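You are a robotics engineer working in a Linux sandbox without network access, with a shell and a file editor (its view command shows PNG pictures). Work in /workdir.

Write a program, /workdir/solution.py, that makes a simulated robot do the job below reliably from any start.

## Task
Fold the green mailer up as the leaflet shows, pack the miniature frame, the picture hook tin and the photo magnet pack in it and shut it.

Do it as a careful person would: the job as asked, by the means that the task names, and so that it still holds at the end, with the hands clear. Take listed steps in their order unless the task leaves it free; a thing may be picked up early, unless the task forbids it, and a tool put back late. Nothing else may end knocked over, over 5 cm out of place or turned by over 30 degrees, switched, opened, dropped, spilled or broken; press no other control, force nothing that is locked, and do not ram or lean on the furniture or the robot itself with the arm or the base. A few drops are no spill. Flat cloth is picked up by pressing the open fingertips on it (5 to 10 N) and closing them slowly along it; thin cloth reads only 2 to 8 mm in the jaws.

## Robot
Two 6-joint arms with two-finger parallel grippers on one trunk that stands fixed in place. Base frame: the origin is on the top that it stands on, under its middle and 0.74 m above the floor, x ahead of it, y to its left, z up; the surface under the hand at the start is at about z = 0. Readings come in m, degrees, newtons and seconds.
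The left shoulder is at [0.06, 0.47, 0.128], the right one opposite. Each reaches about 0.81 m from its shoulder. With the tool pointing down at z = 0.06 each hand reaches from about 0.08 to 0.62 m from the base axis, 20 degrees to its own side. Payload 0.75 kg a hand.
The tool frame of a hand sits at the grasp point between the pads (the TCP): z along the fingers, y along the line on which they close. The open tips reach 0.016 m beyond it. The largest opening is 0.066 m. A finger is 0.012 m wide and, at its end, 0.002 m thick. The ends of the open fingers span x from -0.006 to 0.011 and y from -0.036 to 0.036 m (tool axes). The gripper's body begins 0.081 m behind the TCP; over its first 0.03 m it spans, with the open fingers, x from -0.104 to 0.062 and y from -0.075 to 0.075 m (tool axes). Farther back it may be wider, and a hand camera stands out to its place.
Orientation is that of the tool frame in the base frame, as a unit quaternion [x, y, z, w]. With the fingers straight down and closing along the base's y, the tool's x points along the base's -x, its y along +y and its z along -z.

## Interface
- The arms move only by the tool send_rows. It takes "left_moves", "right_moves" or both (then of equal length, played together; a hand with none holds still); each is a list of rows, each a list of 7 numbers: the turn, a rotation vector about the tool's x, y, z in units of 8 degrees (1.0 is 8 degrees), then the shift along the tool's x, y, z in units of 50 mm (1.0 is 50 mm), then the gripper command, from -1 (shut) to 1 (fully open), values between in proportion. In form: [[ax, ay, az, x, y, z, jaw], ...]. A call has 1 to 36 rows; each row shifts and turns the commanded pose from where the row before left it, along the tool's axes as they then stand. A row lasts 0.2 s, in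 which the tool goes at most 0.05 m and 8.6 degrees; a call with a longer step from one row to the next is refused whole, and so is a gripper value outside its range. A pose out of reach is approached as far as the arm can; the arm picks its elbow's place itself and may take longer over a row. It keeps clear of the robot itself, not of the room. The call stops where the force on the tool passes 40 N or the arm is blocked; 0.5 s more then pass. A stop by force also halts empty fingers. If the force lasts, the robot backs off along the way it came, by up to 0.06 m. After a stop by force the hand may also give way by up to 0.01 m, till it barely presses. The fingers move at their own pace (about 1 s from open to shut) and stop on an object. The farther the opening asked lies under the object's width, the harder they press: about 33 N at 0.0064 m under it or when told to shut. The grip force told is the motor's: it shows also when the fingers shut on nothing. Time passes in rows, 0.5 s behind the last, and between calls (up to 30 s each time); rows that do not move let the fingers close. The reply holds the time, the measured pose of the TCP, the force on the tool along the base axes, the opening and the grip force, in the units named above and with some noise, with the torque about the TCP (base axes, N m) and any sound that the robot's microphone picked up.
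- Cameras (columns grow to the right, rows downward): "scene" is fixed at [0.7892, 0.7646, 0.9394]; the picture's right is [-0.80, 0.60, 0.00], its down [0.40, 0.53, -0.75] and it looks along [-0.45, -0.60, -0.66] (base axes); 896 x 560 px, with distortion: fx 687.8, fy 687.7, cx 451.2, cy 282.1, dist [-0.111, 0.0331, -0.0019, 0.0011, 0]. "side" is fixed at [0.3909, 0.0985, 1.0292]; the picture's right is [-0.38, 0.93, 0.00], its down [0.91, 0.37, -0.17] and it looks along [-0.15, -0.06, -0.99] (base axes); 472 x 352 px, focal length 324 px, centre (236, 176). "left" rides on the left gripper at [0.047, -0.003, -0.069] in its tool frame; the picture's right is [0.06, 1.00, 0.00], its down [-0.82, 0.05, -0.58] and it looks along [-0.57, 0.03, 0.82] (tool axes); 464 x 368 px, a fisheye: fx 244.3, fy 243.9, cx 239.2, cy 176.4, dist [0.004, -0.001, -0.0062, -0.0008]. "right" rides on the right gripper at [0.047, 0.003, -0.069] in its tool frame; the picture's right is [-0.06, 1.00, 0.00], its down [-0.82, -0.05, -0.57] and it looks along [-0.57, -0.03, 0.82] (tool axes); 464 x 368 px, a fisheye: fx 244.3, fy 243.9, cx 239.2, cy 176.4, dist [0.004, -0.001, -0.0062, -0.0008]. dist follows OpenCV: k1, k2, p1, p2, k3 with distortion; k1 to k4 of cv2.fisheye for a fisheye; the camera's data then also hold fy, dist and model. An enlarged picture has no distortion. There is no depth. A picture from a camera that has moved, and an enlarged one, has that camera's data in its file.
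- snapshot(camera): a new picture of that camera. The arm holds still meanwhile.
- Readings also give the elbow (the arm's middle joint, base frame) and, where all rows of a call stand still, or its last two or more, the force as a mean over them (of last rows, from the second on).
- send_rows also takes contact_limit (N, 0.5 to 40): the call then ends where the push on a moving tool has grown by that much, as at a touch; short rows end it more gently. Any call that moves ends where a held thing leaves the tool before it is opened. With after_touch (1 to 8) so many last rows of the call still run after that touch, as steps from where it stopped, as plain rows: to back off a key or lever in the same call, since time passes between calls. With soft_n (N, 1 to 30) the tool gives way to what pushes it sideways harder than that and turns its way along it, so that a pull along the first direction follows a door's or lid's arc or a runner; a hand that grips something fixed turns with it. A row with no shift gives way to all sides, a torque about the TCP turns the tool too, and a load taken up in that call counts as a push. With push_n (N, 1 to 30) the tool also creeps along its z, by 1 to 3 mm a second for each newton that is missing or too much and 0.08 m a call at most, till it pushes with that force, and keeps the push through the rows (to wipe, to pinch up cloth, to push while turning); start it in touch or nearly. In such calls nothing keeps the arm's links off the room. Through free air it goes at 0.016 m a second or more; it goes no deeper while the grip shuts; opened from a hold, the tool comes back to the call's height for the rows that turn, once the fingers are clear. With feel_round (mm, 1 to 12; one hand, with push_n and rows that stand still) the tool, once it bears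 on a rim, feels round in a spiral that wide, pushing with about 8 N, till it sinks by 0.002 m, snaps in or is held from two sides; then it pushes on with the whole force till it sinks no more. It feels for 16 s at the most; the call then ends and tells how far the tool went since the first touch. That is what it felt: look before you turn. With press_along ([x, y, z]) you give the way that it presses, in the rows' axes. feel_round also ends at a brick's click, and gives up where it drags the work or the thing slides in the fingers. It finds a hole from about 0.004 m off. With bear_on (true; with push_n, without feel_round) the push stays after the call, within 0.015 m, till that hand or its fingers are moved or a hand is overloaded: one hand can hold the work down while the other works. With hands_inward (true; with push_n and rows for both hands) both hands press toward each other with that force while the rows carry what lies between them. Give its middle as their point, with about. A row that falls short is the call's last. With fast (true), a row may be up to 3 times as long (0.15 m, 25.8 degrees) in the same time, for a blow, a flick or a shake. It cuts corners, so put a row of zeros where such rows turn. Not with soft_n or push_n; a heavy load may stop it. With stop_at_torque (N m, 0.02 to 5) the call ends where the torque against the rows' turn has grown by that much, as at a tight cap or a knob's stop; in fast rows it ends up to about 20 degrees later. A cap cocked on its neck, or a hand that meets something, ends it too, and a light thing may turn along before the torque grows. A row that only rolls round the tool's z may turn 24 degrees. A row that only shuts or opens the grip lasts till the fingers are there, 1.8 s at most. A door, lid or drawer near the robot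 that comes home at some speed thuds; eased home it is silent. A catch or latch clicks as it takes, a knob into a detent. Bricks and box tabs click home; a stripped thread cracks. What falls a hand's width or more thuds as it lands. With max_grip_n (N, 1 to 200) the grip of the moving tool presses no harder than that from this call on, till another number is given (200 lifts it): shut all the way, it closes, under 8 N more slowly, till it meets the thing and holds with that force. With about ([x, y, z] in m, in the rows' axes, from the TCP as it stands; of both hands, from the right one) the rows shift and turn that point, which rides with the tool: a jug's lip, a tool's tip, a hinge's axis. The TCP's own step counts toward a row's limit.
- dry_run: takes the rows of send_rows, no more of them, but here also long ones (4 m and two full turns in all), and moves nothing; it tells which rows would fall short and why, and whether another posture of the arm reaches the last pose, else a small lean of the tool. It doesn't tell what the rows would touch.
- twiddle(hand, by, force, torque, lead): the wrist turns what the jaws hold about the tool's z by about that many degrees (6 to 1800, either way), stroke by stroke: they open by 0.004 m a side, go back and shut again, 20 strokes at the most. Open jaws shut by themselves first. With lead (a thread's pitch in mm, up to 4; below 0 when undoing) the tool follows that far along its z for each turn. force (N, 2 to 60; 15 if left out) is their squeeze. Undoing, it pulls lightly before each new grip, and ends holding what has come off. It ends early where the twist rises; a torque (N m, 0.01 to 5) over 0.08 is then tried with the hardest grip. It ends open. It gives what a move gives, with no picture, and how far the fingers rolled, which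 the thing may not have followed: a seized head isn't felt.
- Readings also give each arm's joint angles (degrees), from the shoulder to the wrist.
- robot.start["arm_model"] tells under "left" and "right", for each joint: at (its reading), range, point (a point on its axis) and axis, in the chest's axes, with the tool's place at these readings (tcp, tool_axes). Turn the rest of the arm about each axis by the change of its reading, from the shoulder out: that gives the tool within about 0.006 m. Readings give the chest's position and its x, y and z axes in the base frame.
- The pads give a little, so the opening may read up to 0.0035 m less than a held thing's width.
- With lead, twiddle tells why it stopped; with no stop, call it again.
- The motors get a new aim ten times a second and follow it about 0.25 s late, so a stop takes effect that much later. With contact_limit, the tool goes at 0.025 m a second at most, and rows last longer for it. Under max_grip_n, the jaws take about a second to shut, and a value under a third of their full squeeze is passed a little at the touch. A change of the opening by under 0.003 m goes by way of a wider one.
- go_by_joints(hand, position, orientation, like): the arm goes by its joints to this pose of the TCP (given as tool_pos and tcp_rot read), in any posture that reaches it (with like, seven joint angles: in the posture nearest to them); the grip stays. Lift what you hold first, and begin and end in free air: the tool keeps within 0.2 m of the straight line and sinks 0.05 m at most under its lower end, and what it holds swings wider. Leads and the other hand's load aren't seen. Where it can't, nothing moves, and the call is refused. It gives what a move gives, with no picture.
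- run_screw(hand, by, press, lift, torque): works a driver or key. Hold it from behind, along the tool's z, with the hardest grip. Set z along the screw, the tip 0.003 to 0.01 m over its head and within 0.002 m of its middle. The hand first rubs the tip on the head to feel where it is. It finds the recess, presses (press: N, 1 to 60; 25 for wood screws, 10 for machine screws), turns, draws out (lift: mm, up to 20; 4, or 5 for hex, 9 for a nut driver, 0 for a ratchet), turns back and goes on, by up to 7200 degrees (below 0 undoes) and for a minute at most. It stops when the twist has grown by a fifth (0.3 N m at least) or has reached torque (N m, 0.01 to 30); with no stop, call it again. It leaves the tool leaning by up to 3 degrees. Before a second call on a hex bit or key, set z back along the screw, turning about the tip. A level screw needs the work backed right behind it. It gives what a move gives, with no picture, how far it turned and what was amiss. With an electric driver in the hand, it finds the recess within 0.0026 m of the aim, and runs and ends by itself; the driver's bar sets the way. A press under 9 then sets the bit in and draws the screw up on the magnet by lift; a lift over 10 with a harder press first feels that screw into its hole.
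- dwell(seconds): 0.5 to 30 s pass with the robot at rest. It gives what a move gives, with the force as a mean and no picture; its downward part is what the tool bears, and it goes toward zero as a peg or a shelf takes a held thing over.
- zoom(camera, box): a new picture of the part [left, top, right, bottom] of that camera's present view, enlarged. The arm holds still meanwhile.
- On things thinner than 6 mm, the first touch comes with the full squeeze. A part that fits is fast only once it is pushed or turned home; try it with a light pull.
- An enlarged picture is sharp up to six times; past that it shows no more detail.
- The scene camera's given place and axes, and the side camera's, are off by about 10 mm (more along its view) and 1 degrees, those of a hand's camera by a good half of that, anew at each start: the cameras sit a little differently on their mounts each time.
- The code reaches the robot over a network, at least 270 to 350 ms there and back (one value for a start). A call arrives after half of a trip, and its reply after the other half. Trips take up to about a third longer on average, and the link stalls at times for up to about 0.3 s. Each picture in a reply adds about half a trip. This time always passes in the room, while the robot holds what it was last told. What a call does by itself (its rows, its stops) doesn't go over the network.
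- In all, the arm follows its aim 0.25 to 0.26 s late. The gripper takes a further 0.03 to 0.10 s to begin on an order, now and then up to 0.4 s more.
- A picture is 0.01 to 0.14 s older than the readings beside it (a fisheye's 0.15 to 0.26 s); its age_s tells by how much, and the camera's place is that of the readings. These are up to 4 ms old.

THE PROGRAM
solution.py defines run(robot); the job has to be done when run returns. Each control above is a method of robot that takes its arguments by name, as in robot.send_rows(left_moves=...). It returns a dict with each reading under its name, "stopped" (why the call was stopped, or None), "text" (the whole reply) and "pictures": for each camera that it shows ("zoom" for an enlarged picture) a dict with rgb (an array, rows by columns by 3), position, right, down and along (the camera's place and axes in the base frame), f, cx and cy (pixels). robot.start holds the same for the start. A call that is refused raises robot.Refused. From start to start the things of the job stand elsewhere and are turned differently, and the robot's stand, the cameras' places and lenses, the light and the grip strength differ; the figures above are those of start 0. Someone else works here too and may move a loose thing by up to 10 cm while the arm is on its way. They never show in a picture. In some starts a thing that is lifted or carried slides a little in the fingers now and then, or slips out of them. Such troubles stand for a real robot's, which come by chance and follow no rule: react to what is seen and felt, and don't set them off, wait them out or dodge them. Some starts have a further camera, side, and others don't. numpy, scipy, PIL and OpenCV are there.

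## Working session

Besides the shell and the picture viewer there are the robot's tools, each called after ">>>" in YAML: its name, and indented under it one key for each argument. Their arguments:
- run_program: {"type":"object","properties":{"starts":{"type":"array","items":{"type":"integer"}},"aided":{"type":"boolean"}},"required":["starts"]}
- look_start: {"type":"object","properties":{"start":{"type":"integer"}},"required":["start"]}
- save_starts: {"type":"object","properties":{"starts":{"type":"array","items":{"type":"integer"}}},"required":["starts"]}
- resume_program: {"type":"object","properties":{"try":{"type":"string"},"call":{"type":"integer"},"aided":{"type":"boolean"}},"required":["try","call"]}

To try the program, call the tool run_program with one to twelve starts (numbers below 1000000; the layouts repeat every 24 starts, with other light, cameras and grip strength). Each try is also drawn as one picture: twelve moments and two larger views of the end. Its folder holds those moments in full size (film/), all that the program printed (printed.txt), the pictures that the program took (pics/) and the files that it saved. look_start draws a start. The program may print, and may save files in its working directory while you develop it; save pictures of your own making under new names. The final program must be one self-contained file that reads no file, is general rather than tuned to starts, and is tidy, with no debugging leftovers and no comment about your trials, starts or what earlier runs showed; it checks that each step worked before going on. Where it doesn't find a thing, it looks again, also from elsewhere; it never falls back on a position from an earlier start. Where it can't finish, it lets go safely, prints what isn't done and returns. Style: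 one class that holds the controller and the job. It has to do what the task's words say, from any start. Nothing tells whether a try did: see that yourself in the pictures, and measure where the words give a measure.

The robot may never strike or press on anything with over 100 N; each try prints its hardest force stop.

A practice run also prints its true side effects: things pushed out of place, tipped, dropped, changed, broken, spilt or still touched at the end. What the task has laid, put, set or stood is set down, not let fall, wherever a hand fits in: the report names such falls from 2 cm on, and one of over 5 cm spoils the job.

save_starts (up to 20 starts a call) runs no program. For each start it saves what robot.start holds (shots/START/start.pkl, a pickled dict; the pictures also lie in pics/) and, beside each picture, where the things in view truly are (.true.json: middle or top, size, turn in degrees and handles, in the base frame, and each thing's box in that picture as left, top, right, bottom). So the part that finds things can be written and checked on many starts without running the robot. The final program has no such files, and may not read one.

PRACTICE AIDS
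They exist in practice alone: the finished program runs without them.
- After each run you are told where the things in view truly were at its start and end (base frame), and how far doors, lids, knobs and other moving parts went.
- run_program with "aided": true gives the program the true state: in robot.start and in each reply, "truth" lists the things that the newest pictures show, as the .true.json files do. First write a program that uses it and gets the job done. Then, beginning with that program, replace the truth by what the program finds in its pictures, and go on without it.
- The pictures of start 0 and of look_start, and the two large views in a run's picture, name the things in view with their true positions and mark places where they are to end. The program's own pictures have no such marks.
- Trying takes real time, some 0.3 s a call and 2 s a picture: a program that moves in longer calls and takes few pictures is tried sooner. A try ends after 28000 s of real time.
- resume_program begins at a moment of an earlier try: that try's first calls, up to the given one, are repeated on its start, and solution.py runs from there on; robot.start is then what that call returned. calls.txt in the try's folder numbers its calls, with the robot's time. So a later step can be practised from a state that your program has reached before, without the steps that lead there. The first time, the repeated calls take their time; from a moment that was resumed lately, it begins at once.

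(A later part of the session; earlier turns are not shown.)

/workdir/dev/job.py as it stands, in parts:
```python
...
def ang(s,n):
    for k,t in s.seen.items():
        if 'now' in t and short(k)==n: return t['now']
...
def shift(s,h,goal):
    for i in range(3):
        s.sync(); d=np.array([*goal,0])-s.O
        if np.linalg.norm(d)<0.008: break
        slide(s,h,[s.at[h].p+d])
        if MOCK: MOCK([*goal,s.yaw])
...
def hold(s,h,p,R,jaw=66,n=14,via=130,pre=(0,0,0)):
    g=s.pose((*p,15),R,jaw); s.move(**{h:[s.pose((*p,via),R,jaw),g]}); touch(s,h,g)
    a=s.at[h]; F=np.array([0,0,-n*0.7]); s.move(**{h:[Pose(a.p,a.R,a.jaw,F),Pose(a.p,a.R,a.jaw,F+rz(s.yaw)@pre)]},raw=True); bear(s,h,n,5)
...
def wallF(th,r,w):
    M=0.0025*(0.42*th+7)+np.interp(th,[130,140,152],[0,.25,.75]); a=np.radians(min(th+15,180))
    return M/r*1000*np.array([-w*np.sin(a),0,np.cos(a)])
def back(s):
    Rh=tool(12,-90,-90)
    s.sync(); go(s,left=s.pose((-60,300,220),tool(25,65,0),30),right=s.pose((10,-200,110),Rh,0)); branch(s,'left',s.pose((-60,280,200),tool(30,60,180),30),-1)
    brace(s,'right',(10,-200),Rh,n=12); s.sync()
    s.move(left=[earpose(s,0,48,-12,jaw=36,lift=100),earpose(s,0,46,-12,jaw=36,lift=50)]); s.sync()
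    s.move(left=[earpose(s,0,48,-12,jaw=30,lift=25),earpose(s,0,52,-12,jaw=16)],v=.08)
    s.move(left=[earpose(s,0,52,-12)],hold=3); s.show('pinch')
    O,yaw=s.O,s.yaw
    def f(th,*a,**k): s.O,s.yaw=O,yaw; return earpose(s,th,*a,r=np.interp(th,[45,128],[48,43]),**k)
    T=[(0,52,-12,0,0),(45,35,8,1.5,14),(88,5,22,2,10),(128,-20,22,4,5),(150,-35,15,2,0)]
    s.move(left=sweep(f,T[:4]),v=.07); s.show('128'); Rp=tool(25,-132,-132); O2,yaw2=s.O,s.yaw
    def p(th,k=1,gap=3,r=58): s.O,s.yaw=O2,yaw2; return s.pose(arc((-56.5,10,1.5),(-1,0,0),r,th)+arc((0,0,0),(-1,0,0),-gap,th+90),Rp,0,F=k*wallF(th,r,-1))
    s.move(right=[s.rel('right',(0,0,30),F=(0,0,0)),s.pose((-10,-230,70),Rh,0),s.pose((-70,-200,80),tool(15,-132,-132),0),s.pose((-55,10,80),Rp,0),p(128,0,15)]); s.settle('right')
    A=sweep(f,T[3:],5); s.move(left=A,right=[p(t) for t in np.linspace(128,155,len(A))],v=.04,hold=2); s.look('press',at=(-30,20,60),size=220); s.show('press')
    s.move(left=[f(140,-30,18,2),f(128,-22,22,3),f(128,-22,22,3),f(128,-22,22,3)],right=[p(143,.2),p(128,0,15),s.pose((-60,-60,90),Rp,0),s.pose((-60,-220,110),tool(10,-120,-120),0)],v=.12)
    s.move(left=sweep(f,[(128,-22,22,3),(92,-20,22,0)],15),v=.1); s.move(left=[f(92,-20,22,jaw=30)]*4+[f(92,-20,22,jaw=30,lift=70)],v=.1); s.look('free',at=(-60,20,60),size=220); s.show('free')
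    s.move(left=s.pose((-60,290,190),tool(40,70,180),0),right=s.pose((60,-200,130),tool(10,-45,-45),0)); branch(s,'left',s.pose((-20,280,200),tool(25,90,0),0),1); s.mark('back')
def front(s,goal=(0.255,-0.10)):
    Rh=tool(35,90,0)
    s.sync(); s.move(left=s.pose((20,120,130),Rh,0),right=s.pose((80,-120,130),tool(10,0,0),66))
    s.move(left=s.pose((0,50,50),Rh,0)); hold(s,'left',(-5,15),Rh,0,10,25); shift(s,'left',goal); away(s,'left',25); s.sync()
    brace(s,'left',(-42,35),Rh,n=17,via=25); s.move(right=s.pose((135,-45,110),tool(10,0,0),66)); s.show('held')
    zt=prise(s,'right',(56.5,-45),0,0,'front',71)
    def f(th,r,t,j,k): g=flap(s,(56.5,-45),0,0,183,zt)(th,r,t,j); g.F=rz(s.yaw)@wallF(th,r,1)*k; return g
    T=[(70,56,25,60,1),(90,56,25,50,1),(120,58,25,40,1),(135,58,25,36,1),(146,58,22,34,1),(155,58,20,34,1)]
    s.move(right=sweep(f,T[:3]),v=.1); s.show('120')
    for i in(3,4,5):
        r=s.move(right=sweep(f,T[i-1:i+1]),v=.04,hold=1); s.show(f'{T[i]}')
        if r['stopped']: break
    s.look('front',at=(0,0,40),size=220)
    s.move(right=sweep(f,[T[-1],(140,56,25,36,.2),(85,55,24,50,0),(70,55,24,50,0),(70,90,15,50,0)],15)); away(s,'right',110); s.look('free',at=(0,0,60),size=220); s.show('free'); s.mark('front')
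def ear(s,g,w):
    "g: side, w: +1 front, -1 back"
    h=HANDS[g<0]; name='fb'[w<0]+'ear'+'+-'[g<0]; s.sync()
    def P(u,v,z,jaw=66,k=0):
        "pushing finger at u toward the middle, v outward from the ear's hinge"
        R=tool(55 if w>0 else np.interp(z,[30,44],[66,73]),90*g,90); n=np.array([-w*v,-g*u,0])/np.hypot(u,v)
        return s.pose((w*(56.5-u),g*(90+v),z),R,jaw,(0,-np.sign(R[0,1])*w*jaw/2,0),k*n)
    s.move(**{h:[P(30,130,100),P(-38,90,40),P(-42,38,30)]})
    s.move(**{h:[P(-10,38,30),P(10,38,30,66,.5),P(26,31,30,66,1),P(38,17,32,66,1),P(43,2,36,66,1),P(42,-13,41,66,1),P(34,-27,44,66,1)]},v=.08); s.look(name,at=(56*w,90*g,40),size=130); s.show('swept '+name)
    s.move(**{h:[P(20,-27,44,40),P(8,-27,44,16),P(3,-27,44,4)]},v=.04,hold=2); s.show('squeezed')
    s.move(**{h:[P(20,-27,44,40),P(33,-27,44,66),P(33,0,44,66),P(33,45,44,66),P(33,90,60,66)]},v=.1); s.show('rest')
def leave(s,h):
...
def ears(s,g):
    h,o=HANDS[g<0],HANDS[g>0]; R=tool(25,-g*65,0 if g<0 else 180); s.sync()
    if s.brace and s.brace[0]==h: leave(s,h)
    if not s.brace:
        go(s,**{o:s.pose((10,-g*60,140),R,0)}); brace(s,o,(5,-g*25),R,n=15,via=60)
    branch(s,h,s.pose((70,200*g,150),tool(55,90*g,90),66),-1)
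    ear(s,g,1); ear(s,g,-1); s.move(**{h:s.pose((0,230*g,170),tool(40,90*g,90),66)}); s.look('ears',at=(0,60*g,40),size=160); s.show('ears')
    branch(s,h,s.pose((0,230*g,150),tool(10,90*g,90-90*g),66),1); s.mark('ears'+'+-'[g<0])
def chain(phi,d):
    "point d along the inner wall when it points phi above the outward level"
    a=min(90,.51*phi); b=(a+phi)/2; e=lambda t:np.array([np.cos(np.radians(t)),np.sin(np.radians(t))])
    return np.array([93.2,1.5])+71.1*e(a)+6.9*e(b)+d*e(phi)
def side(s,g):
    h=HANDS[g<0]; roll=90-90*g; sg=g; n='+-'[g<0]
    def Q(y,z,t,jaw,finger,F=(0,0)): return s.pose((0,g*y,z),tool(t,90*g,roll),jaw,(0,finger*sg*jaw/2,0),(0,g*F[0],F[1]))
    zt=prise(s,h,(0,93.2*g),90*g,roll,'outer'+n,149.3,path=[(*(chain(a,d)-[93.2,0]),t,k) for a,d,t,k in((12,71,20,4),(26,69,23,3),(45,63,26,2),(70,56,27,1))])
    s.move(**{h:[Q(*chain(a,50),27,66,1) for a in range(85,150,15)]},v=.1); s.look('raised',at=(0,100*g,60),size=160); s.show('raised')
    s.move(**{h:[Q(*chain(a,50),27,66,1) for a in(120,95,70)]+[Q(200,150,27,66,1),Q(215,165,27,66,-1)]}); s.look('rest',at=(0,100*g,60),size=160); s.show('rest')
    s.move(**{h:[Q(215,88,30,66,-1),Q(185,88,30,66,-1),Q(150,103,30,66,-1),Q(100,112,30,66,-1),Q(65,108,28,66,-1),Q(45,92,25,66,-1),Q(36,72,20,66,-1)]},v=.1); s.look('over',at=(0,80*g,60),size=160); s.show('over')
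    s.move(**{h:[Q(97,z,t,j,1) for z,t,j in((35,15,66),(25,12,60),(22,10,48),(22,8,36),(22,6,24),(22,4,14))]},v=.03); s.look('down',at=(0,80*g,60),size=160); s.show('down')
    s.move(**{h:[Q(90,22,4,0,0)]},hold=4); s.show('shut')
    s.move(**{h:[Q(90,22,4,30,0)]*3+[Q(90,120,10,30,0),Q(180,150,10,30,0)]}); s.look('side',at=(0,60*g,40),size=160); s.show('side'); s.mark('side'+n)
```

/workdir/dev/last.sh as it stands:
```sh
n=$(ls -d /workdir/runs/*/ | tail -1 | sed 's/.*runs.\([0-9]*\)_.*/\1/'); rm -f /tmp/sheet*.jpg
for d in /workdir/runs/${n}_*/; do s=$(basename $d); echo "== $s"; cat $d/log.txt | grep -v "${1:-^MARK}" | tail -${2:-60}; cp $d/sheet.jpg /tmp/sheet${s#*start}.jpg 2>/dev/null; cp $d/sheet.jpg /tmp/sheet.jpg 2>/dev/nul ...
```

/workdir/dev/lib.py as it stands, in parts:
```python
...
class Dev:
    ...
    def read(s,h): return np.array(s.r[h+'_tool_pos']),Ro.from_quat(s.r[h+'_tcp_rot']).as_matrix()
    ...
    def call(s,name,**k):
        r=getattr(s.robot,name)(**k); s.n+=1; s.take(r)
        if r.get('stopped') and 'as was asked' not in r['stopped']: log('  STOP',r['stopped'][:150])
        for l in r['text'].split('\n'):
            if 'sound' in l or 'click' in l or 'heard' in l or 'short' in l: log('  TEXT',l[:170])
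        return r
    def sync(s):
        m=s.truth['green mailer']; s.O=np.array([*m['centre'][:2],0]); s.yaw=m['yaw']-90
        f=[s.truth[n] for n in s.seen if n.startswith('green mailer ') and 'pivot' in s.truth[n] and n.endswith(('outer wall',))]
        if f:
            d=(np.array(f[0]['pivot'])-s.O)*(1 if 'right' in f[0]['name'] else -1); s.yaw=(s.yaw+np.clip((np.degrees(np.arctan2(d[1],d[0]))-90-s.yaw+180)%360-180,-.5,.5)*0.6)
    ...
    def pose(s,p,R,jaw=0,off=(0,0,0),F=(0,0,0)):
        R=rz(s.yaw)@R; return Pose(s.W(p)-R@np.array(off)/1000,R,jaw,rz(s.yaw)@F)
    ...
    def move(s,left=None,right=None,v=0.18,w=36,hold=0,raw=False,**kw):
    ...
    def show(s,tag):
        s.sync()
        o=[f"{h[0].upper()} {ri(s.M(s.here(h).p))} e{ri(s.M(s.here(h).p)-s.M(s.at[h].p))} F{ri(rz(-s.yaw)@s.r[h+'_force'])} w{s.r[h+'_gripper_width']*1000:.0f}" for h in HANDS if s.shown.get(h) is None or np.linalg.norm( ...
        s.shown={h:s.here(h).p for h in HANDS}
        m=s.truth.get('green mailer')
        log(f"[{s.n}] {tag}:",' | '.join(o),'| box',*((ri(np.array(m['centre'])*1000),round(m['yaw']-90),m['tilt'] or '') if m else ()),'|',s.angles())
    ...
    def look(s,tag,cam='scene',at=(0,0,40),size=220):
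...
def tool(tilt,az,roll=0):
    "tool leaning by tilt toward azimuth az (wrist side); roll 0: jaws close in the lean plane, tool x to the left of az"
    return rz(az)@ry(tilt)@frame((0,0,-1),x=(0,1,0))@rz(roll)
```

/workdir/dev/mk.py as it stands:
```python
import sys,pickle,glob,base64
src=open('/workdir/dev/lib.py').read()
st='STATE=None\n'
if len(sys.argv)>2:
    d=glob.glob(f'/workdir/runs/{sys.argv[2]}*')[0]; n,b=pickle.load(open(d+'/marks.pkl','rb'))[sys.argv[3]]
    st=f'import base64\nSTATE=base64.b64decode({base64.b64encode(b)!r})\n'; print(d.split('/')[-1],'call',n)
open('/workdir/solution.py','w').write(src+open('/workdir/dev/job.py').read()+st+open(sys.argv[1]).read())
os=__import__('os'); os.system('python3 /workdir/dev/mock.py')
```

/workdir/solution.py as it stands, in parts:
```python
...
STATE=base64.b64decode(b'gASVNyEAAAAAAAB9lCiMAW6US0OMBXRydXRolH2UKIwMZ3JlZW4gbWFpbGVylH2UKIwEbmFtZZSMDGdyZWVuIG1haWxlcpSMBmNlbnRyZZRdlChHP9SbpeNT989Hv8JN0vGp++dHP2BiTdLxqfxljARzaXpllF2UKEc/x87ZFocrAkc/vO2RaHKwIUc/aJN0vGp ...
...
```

>>> resume_program:
  try: "049_start2"
  call: 67
  aided: true

```text
start 2: the program ran to its end; ended at 331 s after 112 calls; force stops 0; side effects: gift mailer is still touched; picture: runs/053_start2/film.png
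truly, at the start (base frame, m): green mailer middle [0.241, -0.077, 0.002], turned 94.0 degrees; miniature frame middle [0.311, 0.467, 0.013], turned -179.0 degrees; green mailer inside top [0.237, -0.077, 0.003], turned 94.0 degrees; picture hook tin middle [0.312, 0.382, 0.013], turned -179.0 degrees; photo magnet pack middle [0.313, 0.297, 0.013], turned -179.0 degrees; green mailer left inner wall middle [0.257, -0.282, 0.002], turned to 0.0 degrees (shut 90.0, open 0.0); gift tray middle [0.312, 0.382, 0.006], turned -179.0 degrees; green mailer left wall top middle [0.254, -0.244, 0.002], turned to 0.0 degrees (shut 90.0, open 0.0); green mailer left front ear middle [0.34, -0.185, 0.002], turned to -0.0 degrees (shut 90.0, open 0.0); green mailer left outer wall middle [0.251, -0.206, 0.002], turned to -0.0 degrees (shut 90.0, open 0.0); green mailer left back ear middle [0.159, -0.199, 0.002], turned to 0.0 degrees (shut 90.0, open 0.0)
truly, at the end (base frame, m): green mailer middle [0.223, -0.101, 0.002], turned 79.0 degrees; miniature frame middle [0.311, 0.467, 0.013], turned -179.0 degrees; green mailer inside top [0.219, -0.1, 0.003], turned 79.0 degrees; picture hook tin middle [0.312, 0.382, 0.013], turned -179.0 degrees; photo magnet pack middle [0.313, 0.297, 0.013], turned -179.0 degrees; green mailer front wall middle [0.293, -0.115, 0.033], turned to 65.1 degrees (shut 90.0, open 0.0); green mailer back wall middle [0.148, -0.086, 0.031], turned to 55.5 degrees (shut 90.0, open 0.0); green mailer right inner wall middle [0.246, 0.012, 0.094], turned to 64.2 degrees (shut 90.0, open 0.0); green mailer left outer wall middle [0.197, -0.228, 0.002], turned to 0.1 degrees (shut 90.0, open 0.0); green mailer left front ear middle [0.274, -0.229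, 0.03], turned to -11.0 degrees (shut 90.0, open 0.0); green mailer right wall top middle [0.25, 0.031, 0.063], turned to 7.9 degrees (shut 90.0, open 0.0); green mailer left back ear middle [0.124, -0.198, 0.028], turned to -5.1 degrees (shut 90.0, open 0.0); green mailer right front ear middle [0.288, -0.024, 0.043], turned to 94.1 degrees (shut 90.0, open 0.0); green mailer left wall top middle [0.19, -0.266, 0.002], turned to -0.1 degrees (shut 90.0, open 0.0); green mailer right outer wall middle [0.246, 0.01, 0.031], turned to 55.3 degrees (shut 90.0, open 0.0); green mailer right back ear middle [0.187, 0.008, 0.043], turned to 66.4 degrees (shut 90.0, open 0.0)
truly, parts that move: green mailer left inner wall turns from 90 (shut) to 0 (open) degrees: 0 at the start, 0 to 0.5 on the way, 0.1 at the end; green mailer left wall top turns from 90 (shut) to 0 (open) degrees: 0 at the start, -0.2 to 0.1 on the way, -0.1 at the end; green mailer left front ear turns from 90 (shut) to 0 (open) degrees: -0 at the start, -30 to 1.4 on the way, -11 at the end; green mailer left outer wall turns from 90 (shut) to 0 (open) degrees: -0 at the start, -0 to 0.6 on the way, 0.1 at the end; green mailer left back ear turns from 90 (shut) to 0 (open) degrees: 0 at the start, -16.7 to 0.2 on the way, -5.1 at the end; green mailer right back ear turns from 90 (shut) to 0 (open) degrees: 41.3 at the start, -33.2 to 111.9 on the way, 66.4 at the end; green mailer back wall turns from 90 (shut) to 0 (open) degrees: -0 at the start, -0.1 to 144.9 on the way, 55.5 at the end; green mailer right lid wing turns from 90 (shut) to 0 (open) degrees: 0.3 at the start, 0.1 to 0.3 on the way, 0.1 at the end
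```

```bash
cd /workdir; bash dev/last.sh '^MARK' 80
```

```text
== 053_start2
branch [40,3,94,-150,-81,1] [40,5,95,-150,-81,1]
[74] pinch: L [-101,100,15] e[3,0,3] F[-5,8,2] w2 | R [10,-201,4] e[-1,-2,0] F[5,1,7] w0 | box [321,-145,4] -5 1 | bear+=50
[75] 128: L [-40,100,35] e[-1,1,-3] F[0,-1,-4] w2 | R [8,-201,4] e[-3,0,0] F[3,3,6] w0 | box [325,-143,2] -6  | back=130 bear-=-1 fear-=1 bear+=-22
[78] press: L [-34,99,29] e[0,1,0] F[1,0,-7] w2 | R [-13,7,36] e[7,-2,7] F[-7,-6,22] w0 | box [340,-141,2] 0  | back=145 bear-=-17 bear+=-33
[82] free: L [-85,161,74] e[4,3,0] F[4,-6,-5] w30 | R [-47,-214,111] e[1,6,1] F[3,3,-1] w0 | box [320,-145,2] -8  | bear-=-5 bear+=-5
branch [40,4,91,22,72,27] [40,4,92,22,72,27]
[91] slide: L [-10,23,8] e[0,0,0] F[10,-6,10] w0 | R [131,-140,136] e[0,0,0] F[-1,0,0] w66 | box [271,-113,2] -7  | back=72 bear-=-5 bear+=-5
[92] slide: L [-11,26,8] e[0,0,0] F[8,-6,9] w0 | box [242,-105,2] -6  | back=70 bear-=-5 bear+=-4
[93] slide:  | box [242,-104,2] -6  | back=70 bear-=-5 bear+=-4
[97] held: L [-34,33,7] e[-1,4,0] F[2,-7,13] w0 | R [137,-55,114] e[-3,3,4] F[-7,-7,-2] w66 | box [236,-97,2] -3  | back=63 bear-=-5 bear+=-4
   t8 D6 a0.2 x0 3.3 z 0.9 x 0.1 dz -0.3 f[17,6,1]
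   t20 D6 a0.5 x0 1.8 z 1.1 x -0.5 dz -0.0 f[17,6,-1]
[106] prise: L [-34,34,8] e[-4,5,0] F[-1,-2,15] w0 | R [49,-33,68] e[-11,9,3] F[7,9,-2] w66 | box [231,-98,2] -6  | back=62 bear-=-5 bear+=-4
   t8 D6 a-0.0 x0 1.0 z 0.7 x -0.1 dz 0.1 f[15,4,-3]
   t20 D6 a0.4 x0 3.6 z 1.2 x 0.2 dz -0.2 f[15,4,-1]
[115] prise: R [47,-35,68] e[-12,8,3] F[6,8,-3] w66 | box [227,-99,2] -9  | back=61 bear-=-5 bear+=-4
   t8 D6 a-0.0 x0 0.5 z 0.4 x 0.4 dz 0.5 f[13,-1,-1]
   t20 D6 a0.6 x0 2.4 z 1.2 x 1.0 dz -0.0 f[10,1,-2]
[124] prise: L [-33,34,7] e[-8,4,0] F[-5,1,18] w0 | R [60,-38,69] e[0,4,3] F[8,7,-3] w66 | box [222,-101,2] -12  | back=60 front=60 bear-=-5 bear+=-4
[125] 120: R [7,-42,67] e[-4,3,5] F[7,9,-1] w40 | box [222,-101,2] -12  | back=60 front=120 bear-=-5 bear+=-4
[126] (135, 58, 25, 36, 1): R [-5,-43,57] e[-6,2,4] F[2,-1,5] w36 | box [222,-101,2] -12  | back=60 front=135 bear-=-5 bear+=-4
[127] (146, 58, 22, 34, 1): R [-10,-43,49] e[-4,2,6] F[6,6,7] w34 | box [222,-101,2] -12  | back=60 front=142 bear-=-5 fear-=-14 bear+=-4 fear+=-14
[128] (155, 58, 20, 34, 1): R [-13,-44,43] e[-2,1,8] F[2,4,16] w33 | box [222,-101,2] -12  | back=60 front=148 bear-=-5 fear-=-28 bear+=-4 fear+=-28
[132] free: R [61,-43,112] e[-4,1,2] F[2,2,3] w50 | box [222,-102,2] -12  | back=60 front=82 bear-=-5 fear-=-12 bear+=-4 fear+=-12
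branch [35,10,108,-115,-56,78] [36,10,108,-116,-56,78]
[140] swept fear+: L [58,67,45] e[3,2,1] F[-5,6,2] w66 | R [8,-28,3] e[1,-3,0] F[0,0,13] w0 | box [223,-101,2] -12  | back=61 front=70 bear-=-5 fear-=-13 bear+=-4 fear+=127
[141] squeezed: L [53,63,45] e[-2,-1,1] F[4,-4,-1] w7 | box [223,-102,2] -12  | back=61 front=85 bear-=-5 fear-=-20 bear+=-4 fear+=172
[142] rest: L [58,181,59] e[0,1,-1] F[7,-4,-5] w66 | box [223,-102,2] -12  | back=61 front=77 bear-=-5 fear-=-12 bear+=-4 fear+=94
[145] swept bear+: L [-58,61,45] e[-3,-2,1] F[-4,4,4] w66 | box [223,-102,2] -12  | back=75 front=77 bear-=-5 fear-=-12 bear+=26 fear+=94
[146] squeezed:  | box [223,-102,2] -12  | back=90 front=77 bear-=-5 fear-=-12 bear+=9 fear+=94
[147] rest: L [-54,182,59] e[3,2,-1] F[4,-3,-6] w66 | box [223,-102,2] -12  | back=78 front=77 bear-=-5 fear-=-12 bear+=16 fear+=94
[149] ears: L [-2,230,170] e[-2,-1,0] F[2,-1,-3] w66 | box [223,-103,2] -12  | back=78 front=77 bear-=-5 fear-=-12 bear+=16 fear+=94
branch [55,5,96,8,72,41] [55,5,97,7,71,41]
   t8 D10 a0.0 x0 -0.5 z 6.0 x -15.4 dz 1.0 f[-5,4,2]
   t20 D10 a0.0 x0 3.0 z 3.4 x 1.5 dz 0.1 f[-1,6,3]
[159] prise: L [-4,142,127] e[-6,-3,8] F[-5,5,-2] w66 | box [223,-101,2] -12  | back=77 front=77 bear-=-5 fear-=-12 bear+=16 fear+=94
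   t8 D10 a0.4 x0 4.6 z 3.5 x -0.2 dz -0.1 f[-1,12,7]
   t20 D10 a0.1 x0 4.2 z 3.6 x -0.1 dz -0.2 f[-2,9,7]
[168] prise: L [-4,141,125] e[-5,-4,6] F[-7,7,-3] w66 | box [223,-101,2] -12  | back=49 front=77 bear-=-5 fear-=-12 bear+=53 fear+=94 inner+=11 outer+=44 top+=16
[170] raised: L [1,40,125] e[1,0,5] F[-6,9,2] w66 | box [223,-101,2] -12  | back=46 front=77 bear-=-5 fear-=-12 bear+=96 fear+=107 inner+=13 outer+=94 top+=19
[172] rest: L [-1,242,153] e[-1,-2,3] F[7,-5,-1] w66 | box [223,-101,2] -12  | back=54 front=77 bear-=-5 fear-=-12 bear+=54 fear+=94 inner+=1 outer+=42 top+=6
[174] over: L [2,66,68] e[3,-2,7] F[-5,9,3] w65 | box [223,-102,2] -12  | back=57 front=74 bear-=-5 fear-=-12 bear+=112 fear+=141 inner+=25 outer+=100 top+=55
[176] down: L [3,62,60] e[2,-27,37] F[4,-9,18] w51 | box [223,-101,2] -11  | back=56 front=66 bear-=-5 fear-=-12 bear+=108 fear+=137 inner+=94 outer+=100 top+=9
[177] shut: L [2,66,65] e[2,-24,43] F[7,-17,20] w38 | box [223,-101,2] -11  | back=56 front=66 bear-=-5 fear-=-12 bear+=109 fear+=137 inner+=105 outer+=101 top+=-2
[179] side: L [-2,177,154] e[-2,-3,4] F[7,-8,0] w29 | box [223,-101,2] -11  | back=56 front=65 bear-=-5 fear-=-11 bear+=66 fear+=94 inner+=64 outer+=55 top+=8
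```

View /tmp/sheet.jpg

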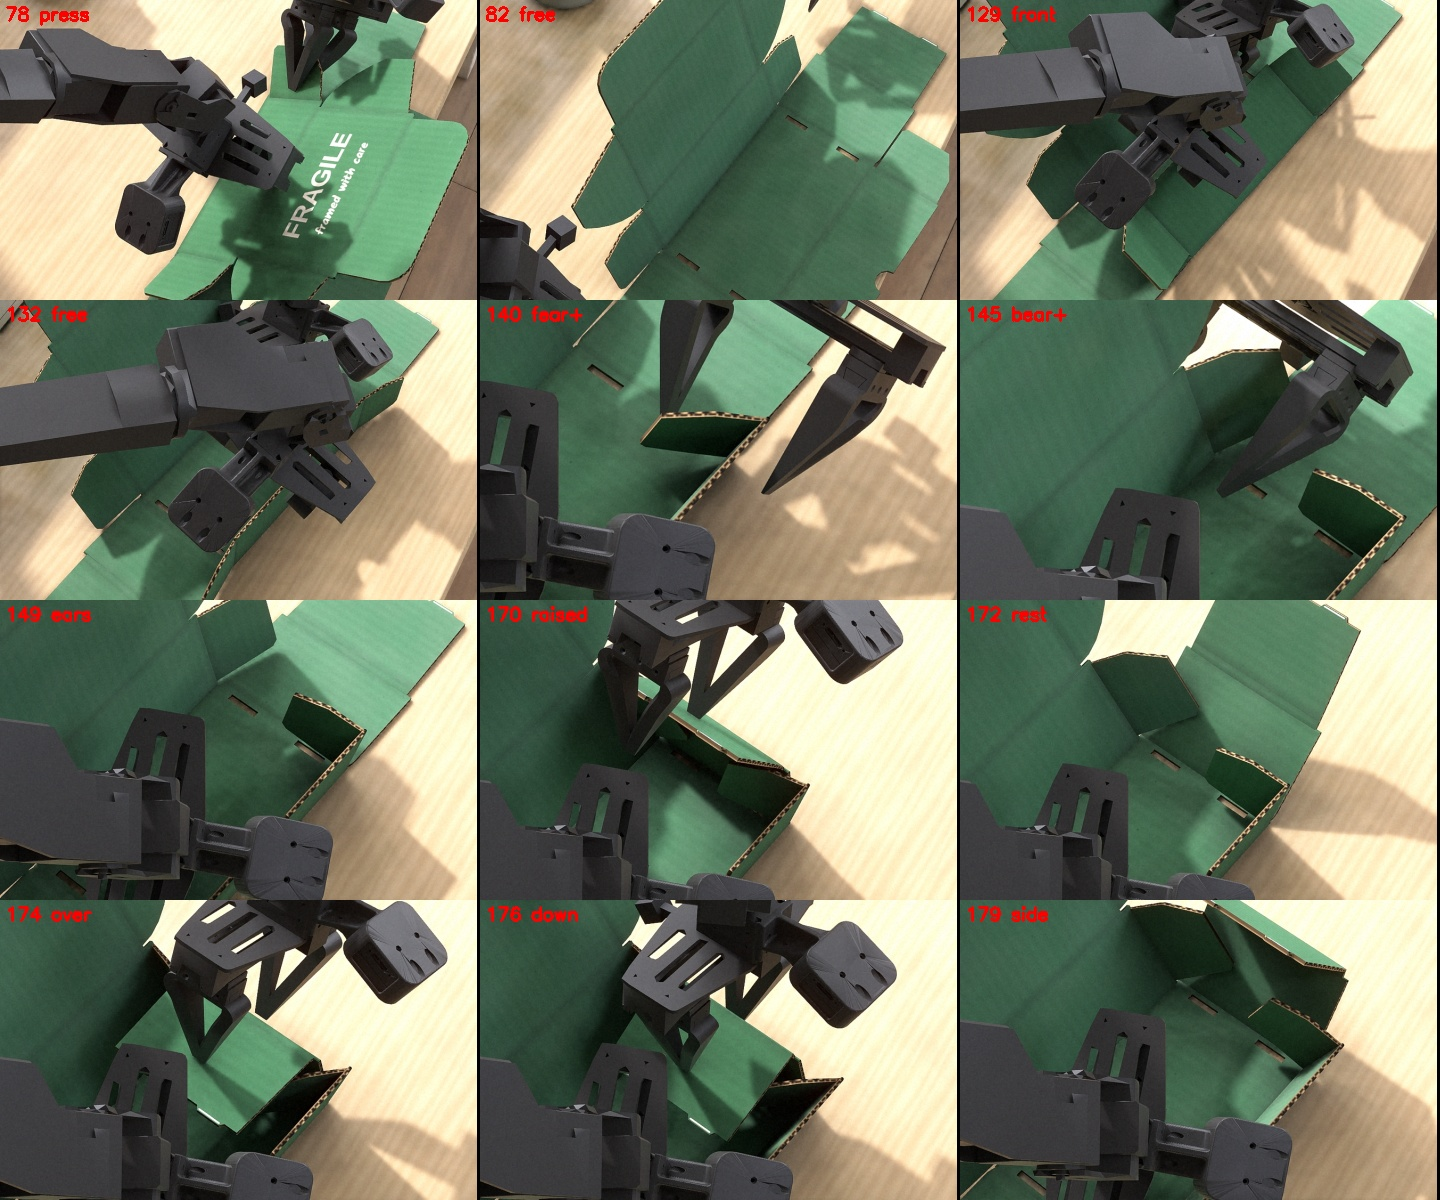

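```bash
cd /workdir
python3 - <<'E'
s=open('dev/job.py').read()
s=s.replace("name='fb'[w<0]+'ear'+'+-'[g<0]; s.sync()","name='fb'[w<0]+'ear'+'+-'[g<0]; s.sync(); lam=np.tan(np.radians(90-(ang(s,'front' if w>0 else 'back') or 75)))")
s=s.replace("def P(u,v,z,jaw=66,k=0):","def P(u,v,z,jaw=66,k=0,l=1):")
s=s.replace("return s.pose((w*(56.5-u),g*(90+v),z)","return s.pose((w*(56.5-u+l*lam*z),g*(90+v),z)")
s=s.replace("[P(-10,38,30),P(10,38,30,66,.5),P(26,31,30,66,1),P(38,17,32,66,1),P(43,2,36,66,1),P(42,-13,41,66,1),P(34,-27,44,66,1)]","[P(-10,34,30),P(10,32,30,66,.3),P(24,24,30,66,.6),P(33,12,32,66,.8),P(37,-2,36,66,1),P(36,-16,41,66,1),P(32,-27,44,66,1)]")
s=s.replace("P(-38,90,40),P(-42,38,30)]","P(-36,90,40),P(-36,34,30)]")
s=s.replace("[P(20,-27,44,40),P(8,-27,44,16),P(3,-27,44,4)]","[P(20,-27,44,40,0,.6),P(8,-27,44,16,0,.3),P(5,-27,44,4,0,0)]")
s=s.replace("[P(20,-27,44,40),P(33,-27,44,66),P(33,0,44,66),P(33,45,44,66),P(33,90,60,66)]","[P(22,-27,44,40,0,0),P(35,-27,44,66,0,.3),P(35,0,44,66,0,.5),P(33,45,44,66),P(33,90,60,66)]")
s=s.replace("def chain(phi,d):","def chain(phi,d,k=.51,top=90):").replace("a=min(90,.51*phi)","a=min(top,k*phi)")
s=s.replace("for a in range(85,150,15)]},v=.1)","for a in range(85,135,15)]},v=.1)").replace("for a in(120,95,70)]+[Q(200,150,27,66,1),Q(215,165,27,66,-1)]","for a in(100,70)]+[Q(200,130,27,66,1),Q(225,140,27,66,-1)]")
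a=s.index("    s.move(**{h:[Q(215,88"); b=s.index("    s.move(**{h:[Q(90,22,4,0,0)]}")
s=s[:a]+'''    C=lambda a,d,t: Q(*(chain(a,d,.7,84)+[3*np.sin(np.radians(a)),-3*np.cos(np.radians(a))]),t,66,-1)
    s.move(**{h:[Q(220,80,30,66,-1)]+[C(a,56,30) for a in range(45,140,15)]},v=.1); s.show('135')
    s.move(**{h:[C(150,56,28),C(165,55,25),C(180,54,22)]},v=.05); s.look('over',at=(0,80*g,60),size=160); s.show('180')
    s.move(**{h:[C(195,54,19),C(210,54,16)]},v=.04); s.show('210')
    s.move(**{h:[Q(97,z,t,j,1) for z,t,j in((28,12,52),(25,10,42),(25,8,32),(25,6,24),(25,4,16))]},v=.03); s.look('down',at=(0,80*g,60),size=160); s.show('down')
'''+s[b:]
open('dev/job.py','w').write(s)
E
cat > dev/e13.py <<'E'
def run(robot):
    s=Dev(robot,STATE)
    ears(s,1); side(s,1)
E
python3 dev/mk.py dev/e13.py 053 front
```

```text
10 left {'rmin': 162, 'table': 7} ['ears:162', 'ear:150'] [71,18,142,-38,-46,13]
11 left {'table': 6} ['ears:162', 'ear:151'] [68,26,127,-44,-49,18]
12 left {'table': 7} ['ears:162', 'ear:152'] [61,29,120,-53,-48,24]
mock ok 33 calls 77 s
053_start2 call 132
```

>>> resume_program:
  try: "053_start2"
  call: 132
  aided: true

```text
start 2: the program ran to its end; ended at 325 s after 49 calls; force stops 0; side effects: gift mailer is still touched; picture: runs/054_start2/film.png
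truly, at the start (base frame, m): green mailer middle [0.241, -0.077, 0.002], turned 94.0 degrees; miniature frame middle [0.311, 0.467, 0.013], turned -179.0 degrees; green mailer inside top [0.237, -0.077, 0.003], turned 94.0 degrees; picture hook tin middle [0.312, 0.382, 0.013], turned -179.0 degrees; photo magnet pack middle [0.313, 0.297, 0.013], turned -179.0 degrees; green mailer left inner wall middle [0.257, -0.282, 0.002], turned to 0.0 degrees (shut 90.0, open 0.0); gift tray middle [0.312, 0.382, 0.006], turned -179.0 degrees; green mailer left wall top middle [0.254, -0.244, 0.002], turned to 0.0 degrees (shut 90.0, open 0.0); green mailer left front ear middle [0.34, -0.185, 0.002], turned to -0.0 degrees (shut 90.0, open 0.0); green mailer left outer wall middle [0.251, -0.206, 0.002], turned to -0.0 degrees (shut 90.0, open 0.0); green mailer left back ear middle [0.159, -0.199, 0.002], turned to 0.0 degrees (shut 90.0, open 0.0)
truly, at the end (base frame, m): green mailer middle [0.22, -0.1, 0.002], turned 80.0 degrees; miniature frame middle [0.311, 0.467, 0.013], turned -179.0 degrees; green mailer inside top [0.216, -0.099, 0.003], turned 80.0 degrees; picture hook tin middle [0.312, 0.382, 0.013], turned -179.0 degrees; photo magnet pack middle [0.313, 0.297, 0.013], turned -179.0 degrees; green mailer front wall middle [0.283, -0.111, 0.036], turned to 77.5 degrees (shut 90.0, open 0.0); green mailer back wall middle [0.155, -0.088, 0.036], turned to 74.7 degrees (shut 90.0, open 0.0); green mailer left outer wall middle [0.197, -0.227, 0.002], turned to 0.1 degrees (shut 90.0, open 0.0); green mailer left front ear middle [0.268, -0.225, 0.034], turned to -12.3 degrees (shut 90.0, open 0.0); green mailer right inner wall middle [0.239, 0.008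, 0.082], turned to 63.9 degrees (shut 90.0, open 0.0); green mailer right wall top middle [0.244, 0.037, 0.06], turned to 33.4 degrees (shut 90.0, open 0.0); green mailer left back ear middle [0.133, -0.201, 0.034], turned to -5.2 degrees (shut 90.0, open 0.0); green mailer right lid wing middle [0.151, 0.023, 0.123], turned to 1.3 degrees (shut 90.0, open 0.0); green mailer right front ear middle [0.274, -0.018, 0.04], turned to 89.4 degrees (shut 90.0, open 0.0); green mailer left wall top middle [0.19, -0.265, 0.002], turned to -0.1 degrees (shut 90.0, open 0.0); green mailer right back ear middle [0.195, -0.004, 0.041], turned to 89.4 degrees (shut 90.0, open 0.0)
truly, parts that move: green mailer left inner wall turns from 90 (shut) to 0 (open) degrees: 0 at the start, 0 to 0.5 on the way, 0.1 at the end; green mailer left wall top turns from 90 (shut) to 0 (open) degrees: 0 at the start, -0.2 to 0.1 on the way, -0.1 at the end; green mailer left front ear turns from 90 (shut) to 0 (open) degrees: -0 at the start, -30 to 1.4 on the way, -12.3 at the end; green mailer left outer wall turns from 90 (shut) to 0 (open) degrees: -0 at the start, -0 to 0.6 on the way, 0.1 at the end; green mailer left back ear turns from 90 (shut) to 0 (open) degrees: 0 at the start, -16.7 to 0.2 on the way, -5.2 at the end; green mailer right back ear turns from 90 (shut) to 0 (open) degrees: 41.3 at the start, -33.2 to 172 on the way, 89.4 at the end; green mailer back wall turns from 90 (shut) to 0 (open) degrees: -0 at the start, -0.1 to 144.9 on the way, 74.7 at the end; green mailer right lid wing turns from 90 (shut) to 0 (open) degrees: 0.3 at the start, 0.1 to 1.4 on the way, 1.3 at the end
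```

```bash
cd /workdir; bash dev/last.sh '^MARK' 80
```

```text
== 054_start2
branch [35,10,108,-115,-56,78] [35,10,108,-116,-56,77]
[140] swept fear+: L [66,67,45] e[2,1,1] F[-5,5,3] w66 | R [9,-29,3] e[0,-5,0] F[2,5,12] w0 | box [221,-103,2] -12  | back=60 front=74 bear-=-5 fear-=-12 bear+=-4 fear+=135
[141] squeezed: L [53,63,44] e[-1,0,0] F[7,-5,0] w6 | box [221,-103,2] -12  | back=60 front=86 bear-=-5 fear-=-22 bear+=-4 fear+=172
[142] rest: L [64,180,59] e[-1,0,-1] F[6,-4,-4] w66 | box [221,-103,2] -12  | back=60 front=77 bear-=-5 fear-=-12 fear+=91
[145] swept bear+: L [-81,63,46] e[1,-1,2] F[-3,5,4] w66 | box [221,-104,2] -12  | back=64 front=77 bear-=-5 fear-=-12 bear+=145 fear+=91
[146] squeezed: L [-57,61,46] e[-2,-2,2] F[-9,10,8] w6 | box [222,-104,2] -12  | back=90 front=77 bear-=-5 fear-=-12 bear+=172 fear+=91 wing+=1
[147] rest: L [-89,179,60] e[2,0,0] F[3,-3,-7] w66 | box [222,-104,2] -12  | back=74 front=77 bear-=-5 fear-=-12 bear+=92 fear+=91 wing+=1
[149] ears: L [-2,228,169] e[-2,-2,-1] F[-5,3,-2] w66 | box [222,-104,2] -12  | back=74 front=77 bear-=-5 fear-=-12 bear+=92 fear+=91
branch [55,5,96,8,72,41] [55,6,97,7,72,41]
   t8 D10 a0.0 x0 -0.2 z 3.4 x -0.3 dz 1.4 f[-2,11,2]
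   t20 D10 a0.0 x0 2.4 z 3.5 x 0.9 dz 0.2 f[-3,10,8]
[159] prise: L [-6,141,127] e[-6,-3,7] F[-6,6,0] w66 | R [9,-28,3] e[1,-4,0] F[1,-1,17] w0 | box [222,-103,2] -12  | back=74 front=77 bear-=-5 fear-=-12 bear+=92 fear+=91 wing+=1
   t8 D10 a0.3 x0 2.6 z 3.2 x 0.7 dz 0.1 f[2,9,4]
   t20 D10 a0.4 x0 5.6 z 3.5 x 0.4 dz -0.0 f[-6,13,8]
[168] prise: L [-4,141,125] e[-5,-4,5] F[-5,6,-1] w66 | box [222,-102,2] -12  | back=74 front=77 bear-=-5 fear-=-12 bear+=92 fear+=91 inner+=7 wing+=1 outer+=49 top+=8
[170] raised: L [0,58,129] e[0,-2,3] F[-6,10,-1] w66 | box [222,-102,2] -12  | back=74 front=77 fear-=-12 bear+=93 fear+=94 inner+=5 wing+=1 outer+=91 top+=7
[172] rest: L [0,252,128] e[0,-2,3] F[7,-5,-1] w66 | box [222,-102,2] -12  | back=74 front=77 bear-=-5 fear-=-12 bear+=92 fear+=91 inner+=1 top+=1
[173] 135: L [1,87,108] e[1,-2,4] F[-5,7,0] w66 | box [222,-102,2] -12  | back=74 front=77 bear-=-5 fear-=-12 bear+=104 fear+=107 inner+=14 wing+=1 outer+=94 top+=19
[175] 180: L [1,69,75] e[1,-3,7] F[-4,6,2] w66 | box [222,-102,2] -12  | back=74 front=77 bear-=-5 fear-=-12 bear+=99 fear+=96 inner+=16 wing+=1 outer+=90 top+=65
[176] 210: L [1,73,51] e[1,-5,8] F[-4,6,2] w66 | box [222,-102,2] -12  | back=74 front=77 bear-=-5 fear-=-12 bear+=97 fear+=95 inner+=54 wing+=1 outer+=90 top+=60
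[178] down: L [3,84,38] e[3,-6,13] F[-3,6,7] w24 | box [222,-103,2] -12  | back=74 front=77 bear-=-5 fear-=-12 bear+=89 fear+=90 inner+=112 wing+=1 outer+=90 top+=47
[179] shut:  | box [222,-103,2] -12  | back=74 front=77 bear-=-5 fear-=-12 bear+=89 fear+=90 inner+=114 wing+=1 outer+=90 top+=45
[181] side: L [4,173,152] e[-3,-4,2] F[6,-8,0] w30 | box [220,-100,2] -10  | back=75 front=78 bear-=-5 fear-=-12 bear+=89 fear+=89 inner+=64 wing+=1 top+=33
```

View /tmp/sheet.jpg

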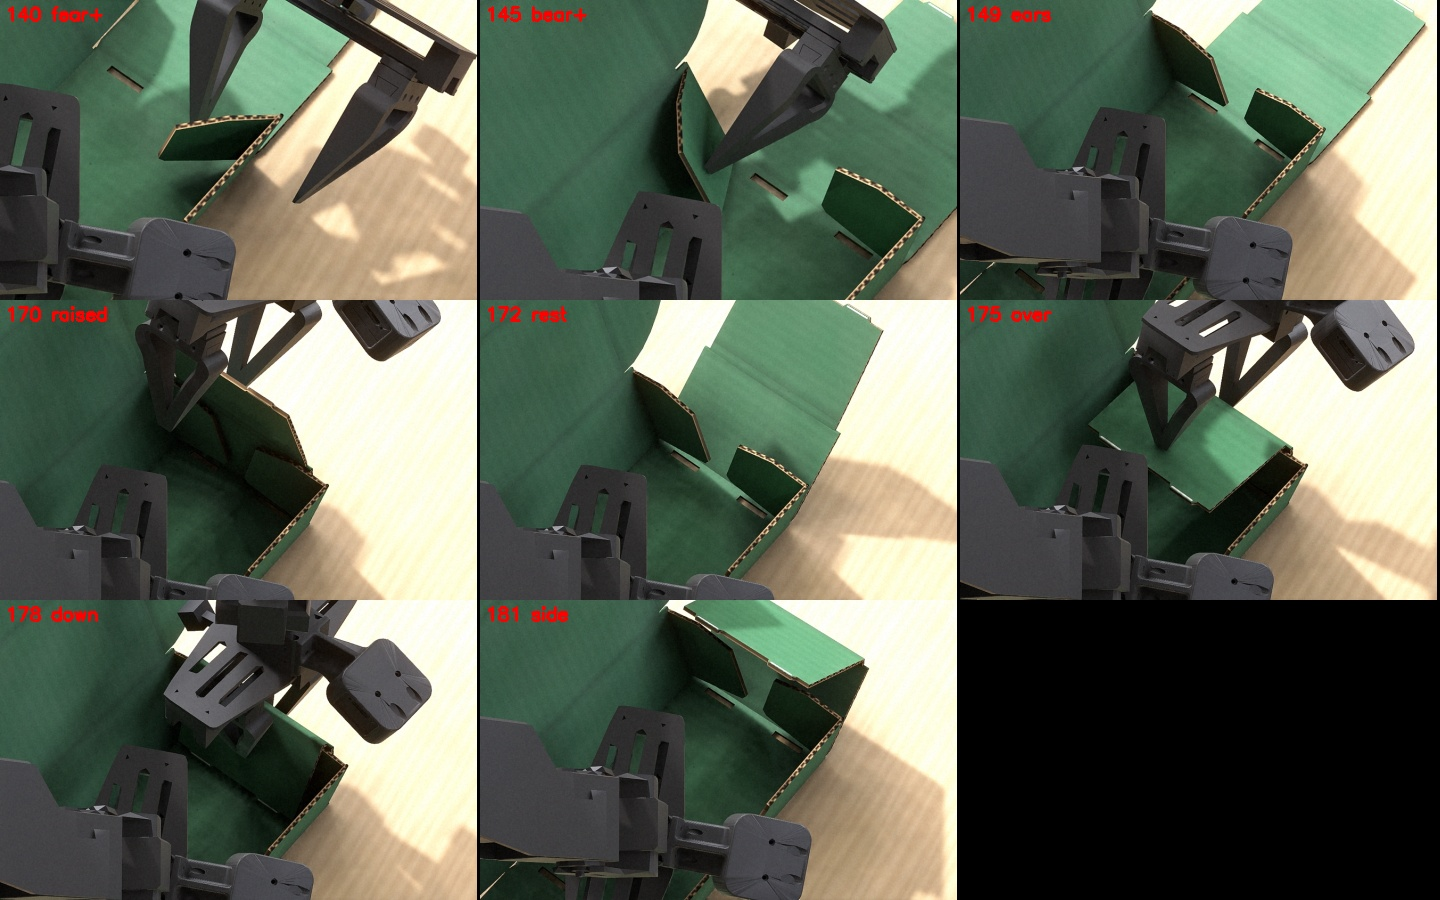

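```bash
cd /workdir
python3 - <<'E'
s=open('dev/job.py').read()
s=s.replace("np.interp(th,[130,140,152],[0,.25,.75]); a=np.radians(min(th+15,180))","np.interp(th,[130,140,150,165],[0,.25,.75,1.1]); a=np.radians(min(th+22,180))")
s=s.replace("(128,-20,22,4,5),(150,-35,15,2,0)]","(128,-20,22,4,5),(150,-35,15,3,0),(165,-55,8,4,0)]")
s=s.replace("def p(th,k=1,gap=3,r=58)","def p(th,k=1,gap=3,r=62)").replace("np.linspace(128,155,len(A))","np.linspace(128,167,len(A))")
s=s.replace("s.move(left=[f(140,-30,18,2),f(128,-22,22,3),f(128,-22,22,3),f(128,-22,22,3)],right=[p(143,.2),","s.move(left=[f(152,-42,15,2),f(140,-34,18,2),f(128,-28,22,3),f(128,-28,22,3),f(128,-28,22,3)],right=[p(155,.3),p(143,.2),")
s=s.replace("[(128,-22,22,3),(92,-20,22,0)]","[(128,-28,22,3),(95,-25,22,0)]").replace("f(92,-20,22,","f(95,-25,22,")
s=s.replace("Rh=tool(35,90,0)\n","Rh=tool(35,82,0)\n")
s=s.replace("(146,58,22,34,1),(155,58,20,34,1)]","(150,60,22,34,1),(167,60,18,34,1)]")
s=s.replace("    s.look('front',at=(0,0,40),size=220)\n","    s.call('dwell',seconds=20); s.look('front',at=(0,0,40),size=220); s.show('dwelt')\n")
s=s.replace("P(-36,90,40),P(-36,34,30)]","P(-46,90,40),P(-46,34,30)]")
s=s.replace("hold(s,'left',(-5,15),Rh,0,10,25); shift(s,'left',goal)","hold(s,'left',(-5,15),Rh,0,10,25); shift(s,'left',goal)")
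s=s.replace("def front(s,goal=(0.255,-0.10))","def front(s,goal=(0.275,-0.10))")
open('dev/job.py','w').write(s)
E
cat > dev/e13.py <<'E'
def run(robot):
    s=Dev(robot,STATE)
    back(s); front(s); ears(s,1); side(s,1)
E
python3 dev/mk.py dev/e13.py 049 eared
```

```text
9 right {'rmin': 164} ['back:124'] [59,3,121,-12,32,163]
MOCK FAIL RuntimeError('left cannot reach [-19.  99.  25.] [  56.45834281   29.36911816   95.85234759 -130.21005654  -26.62576739\n  180.2243612 ]') ['run:369', 'back:309', 'move:107', 'aim:92']
049_start2 call 67
```

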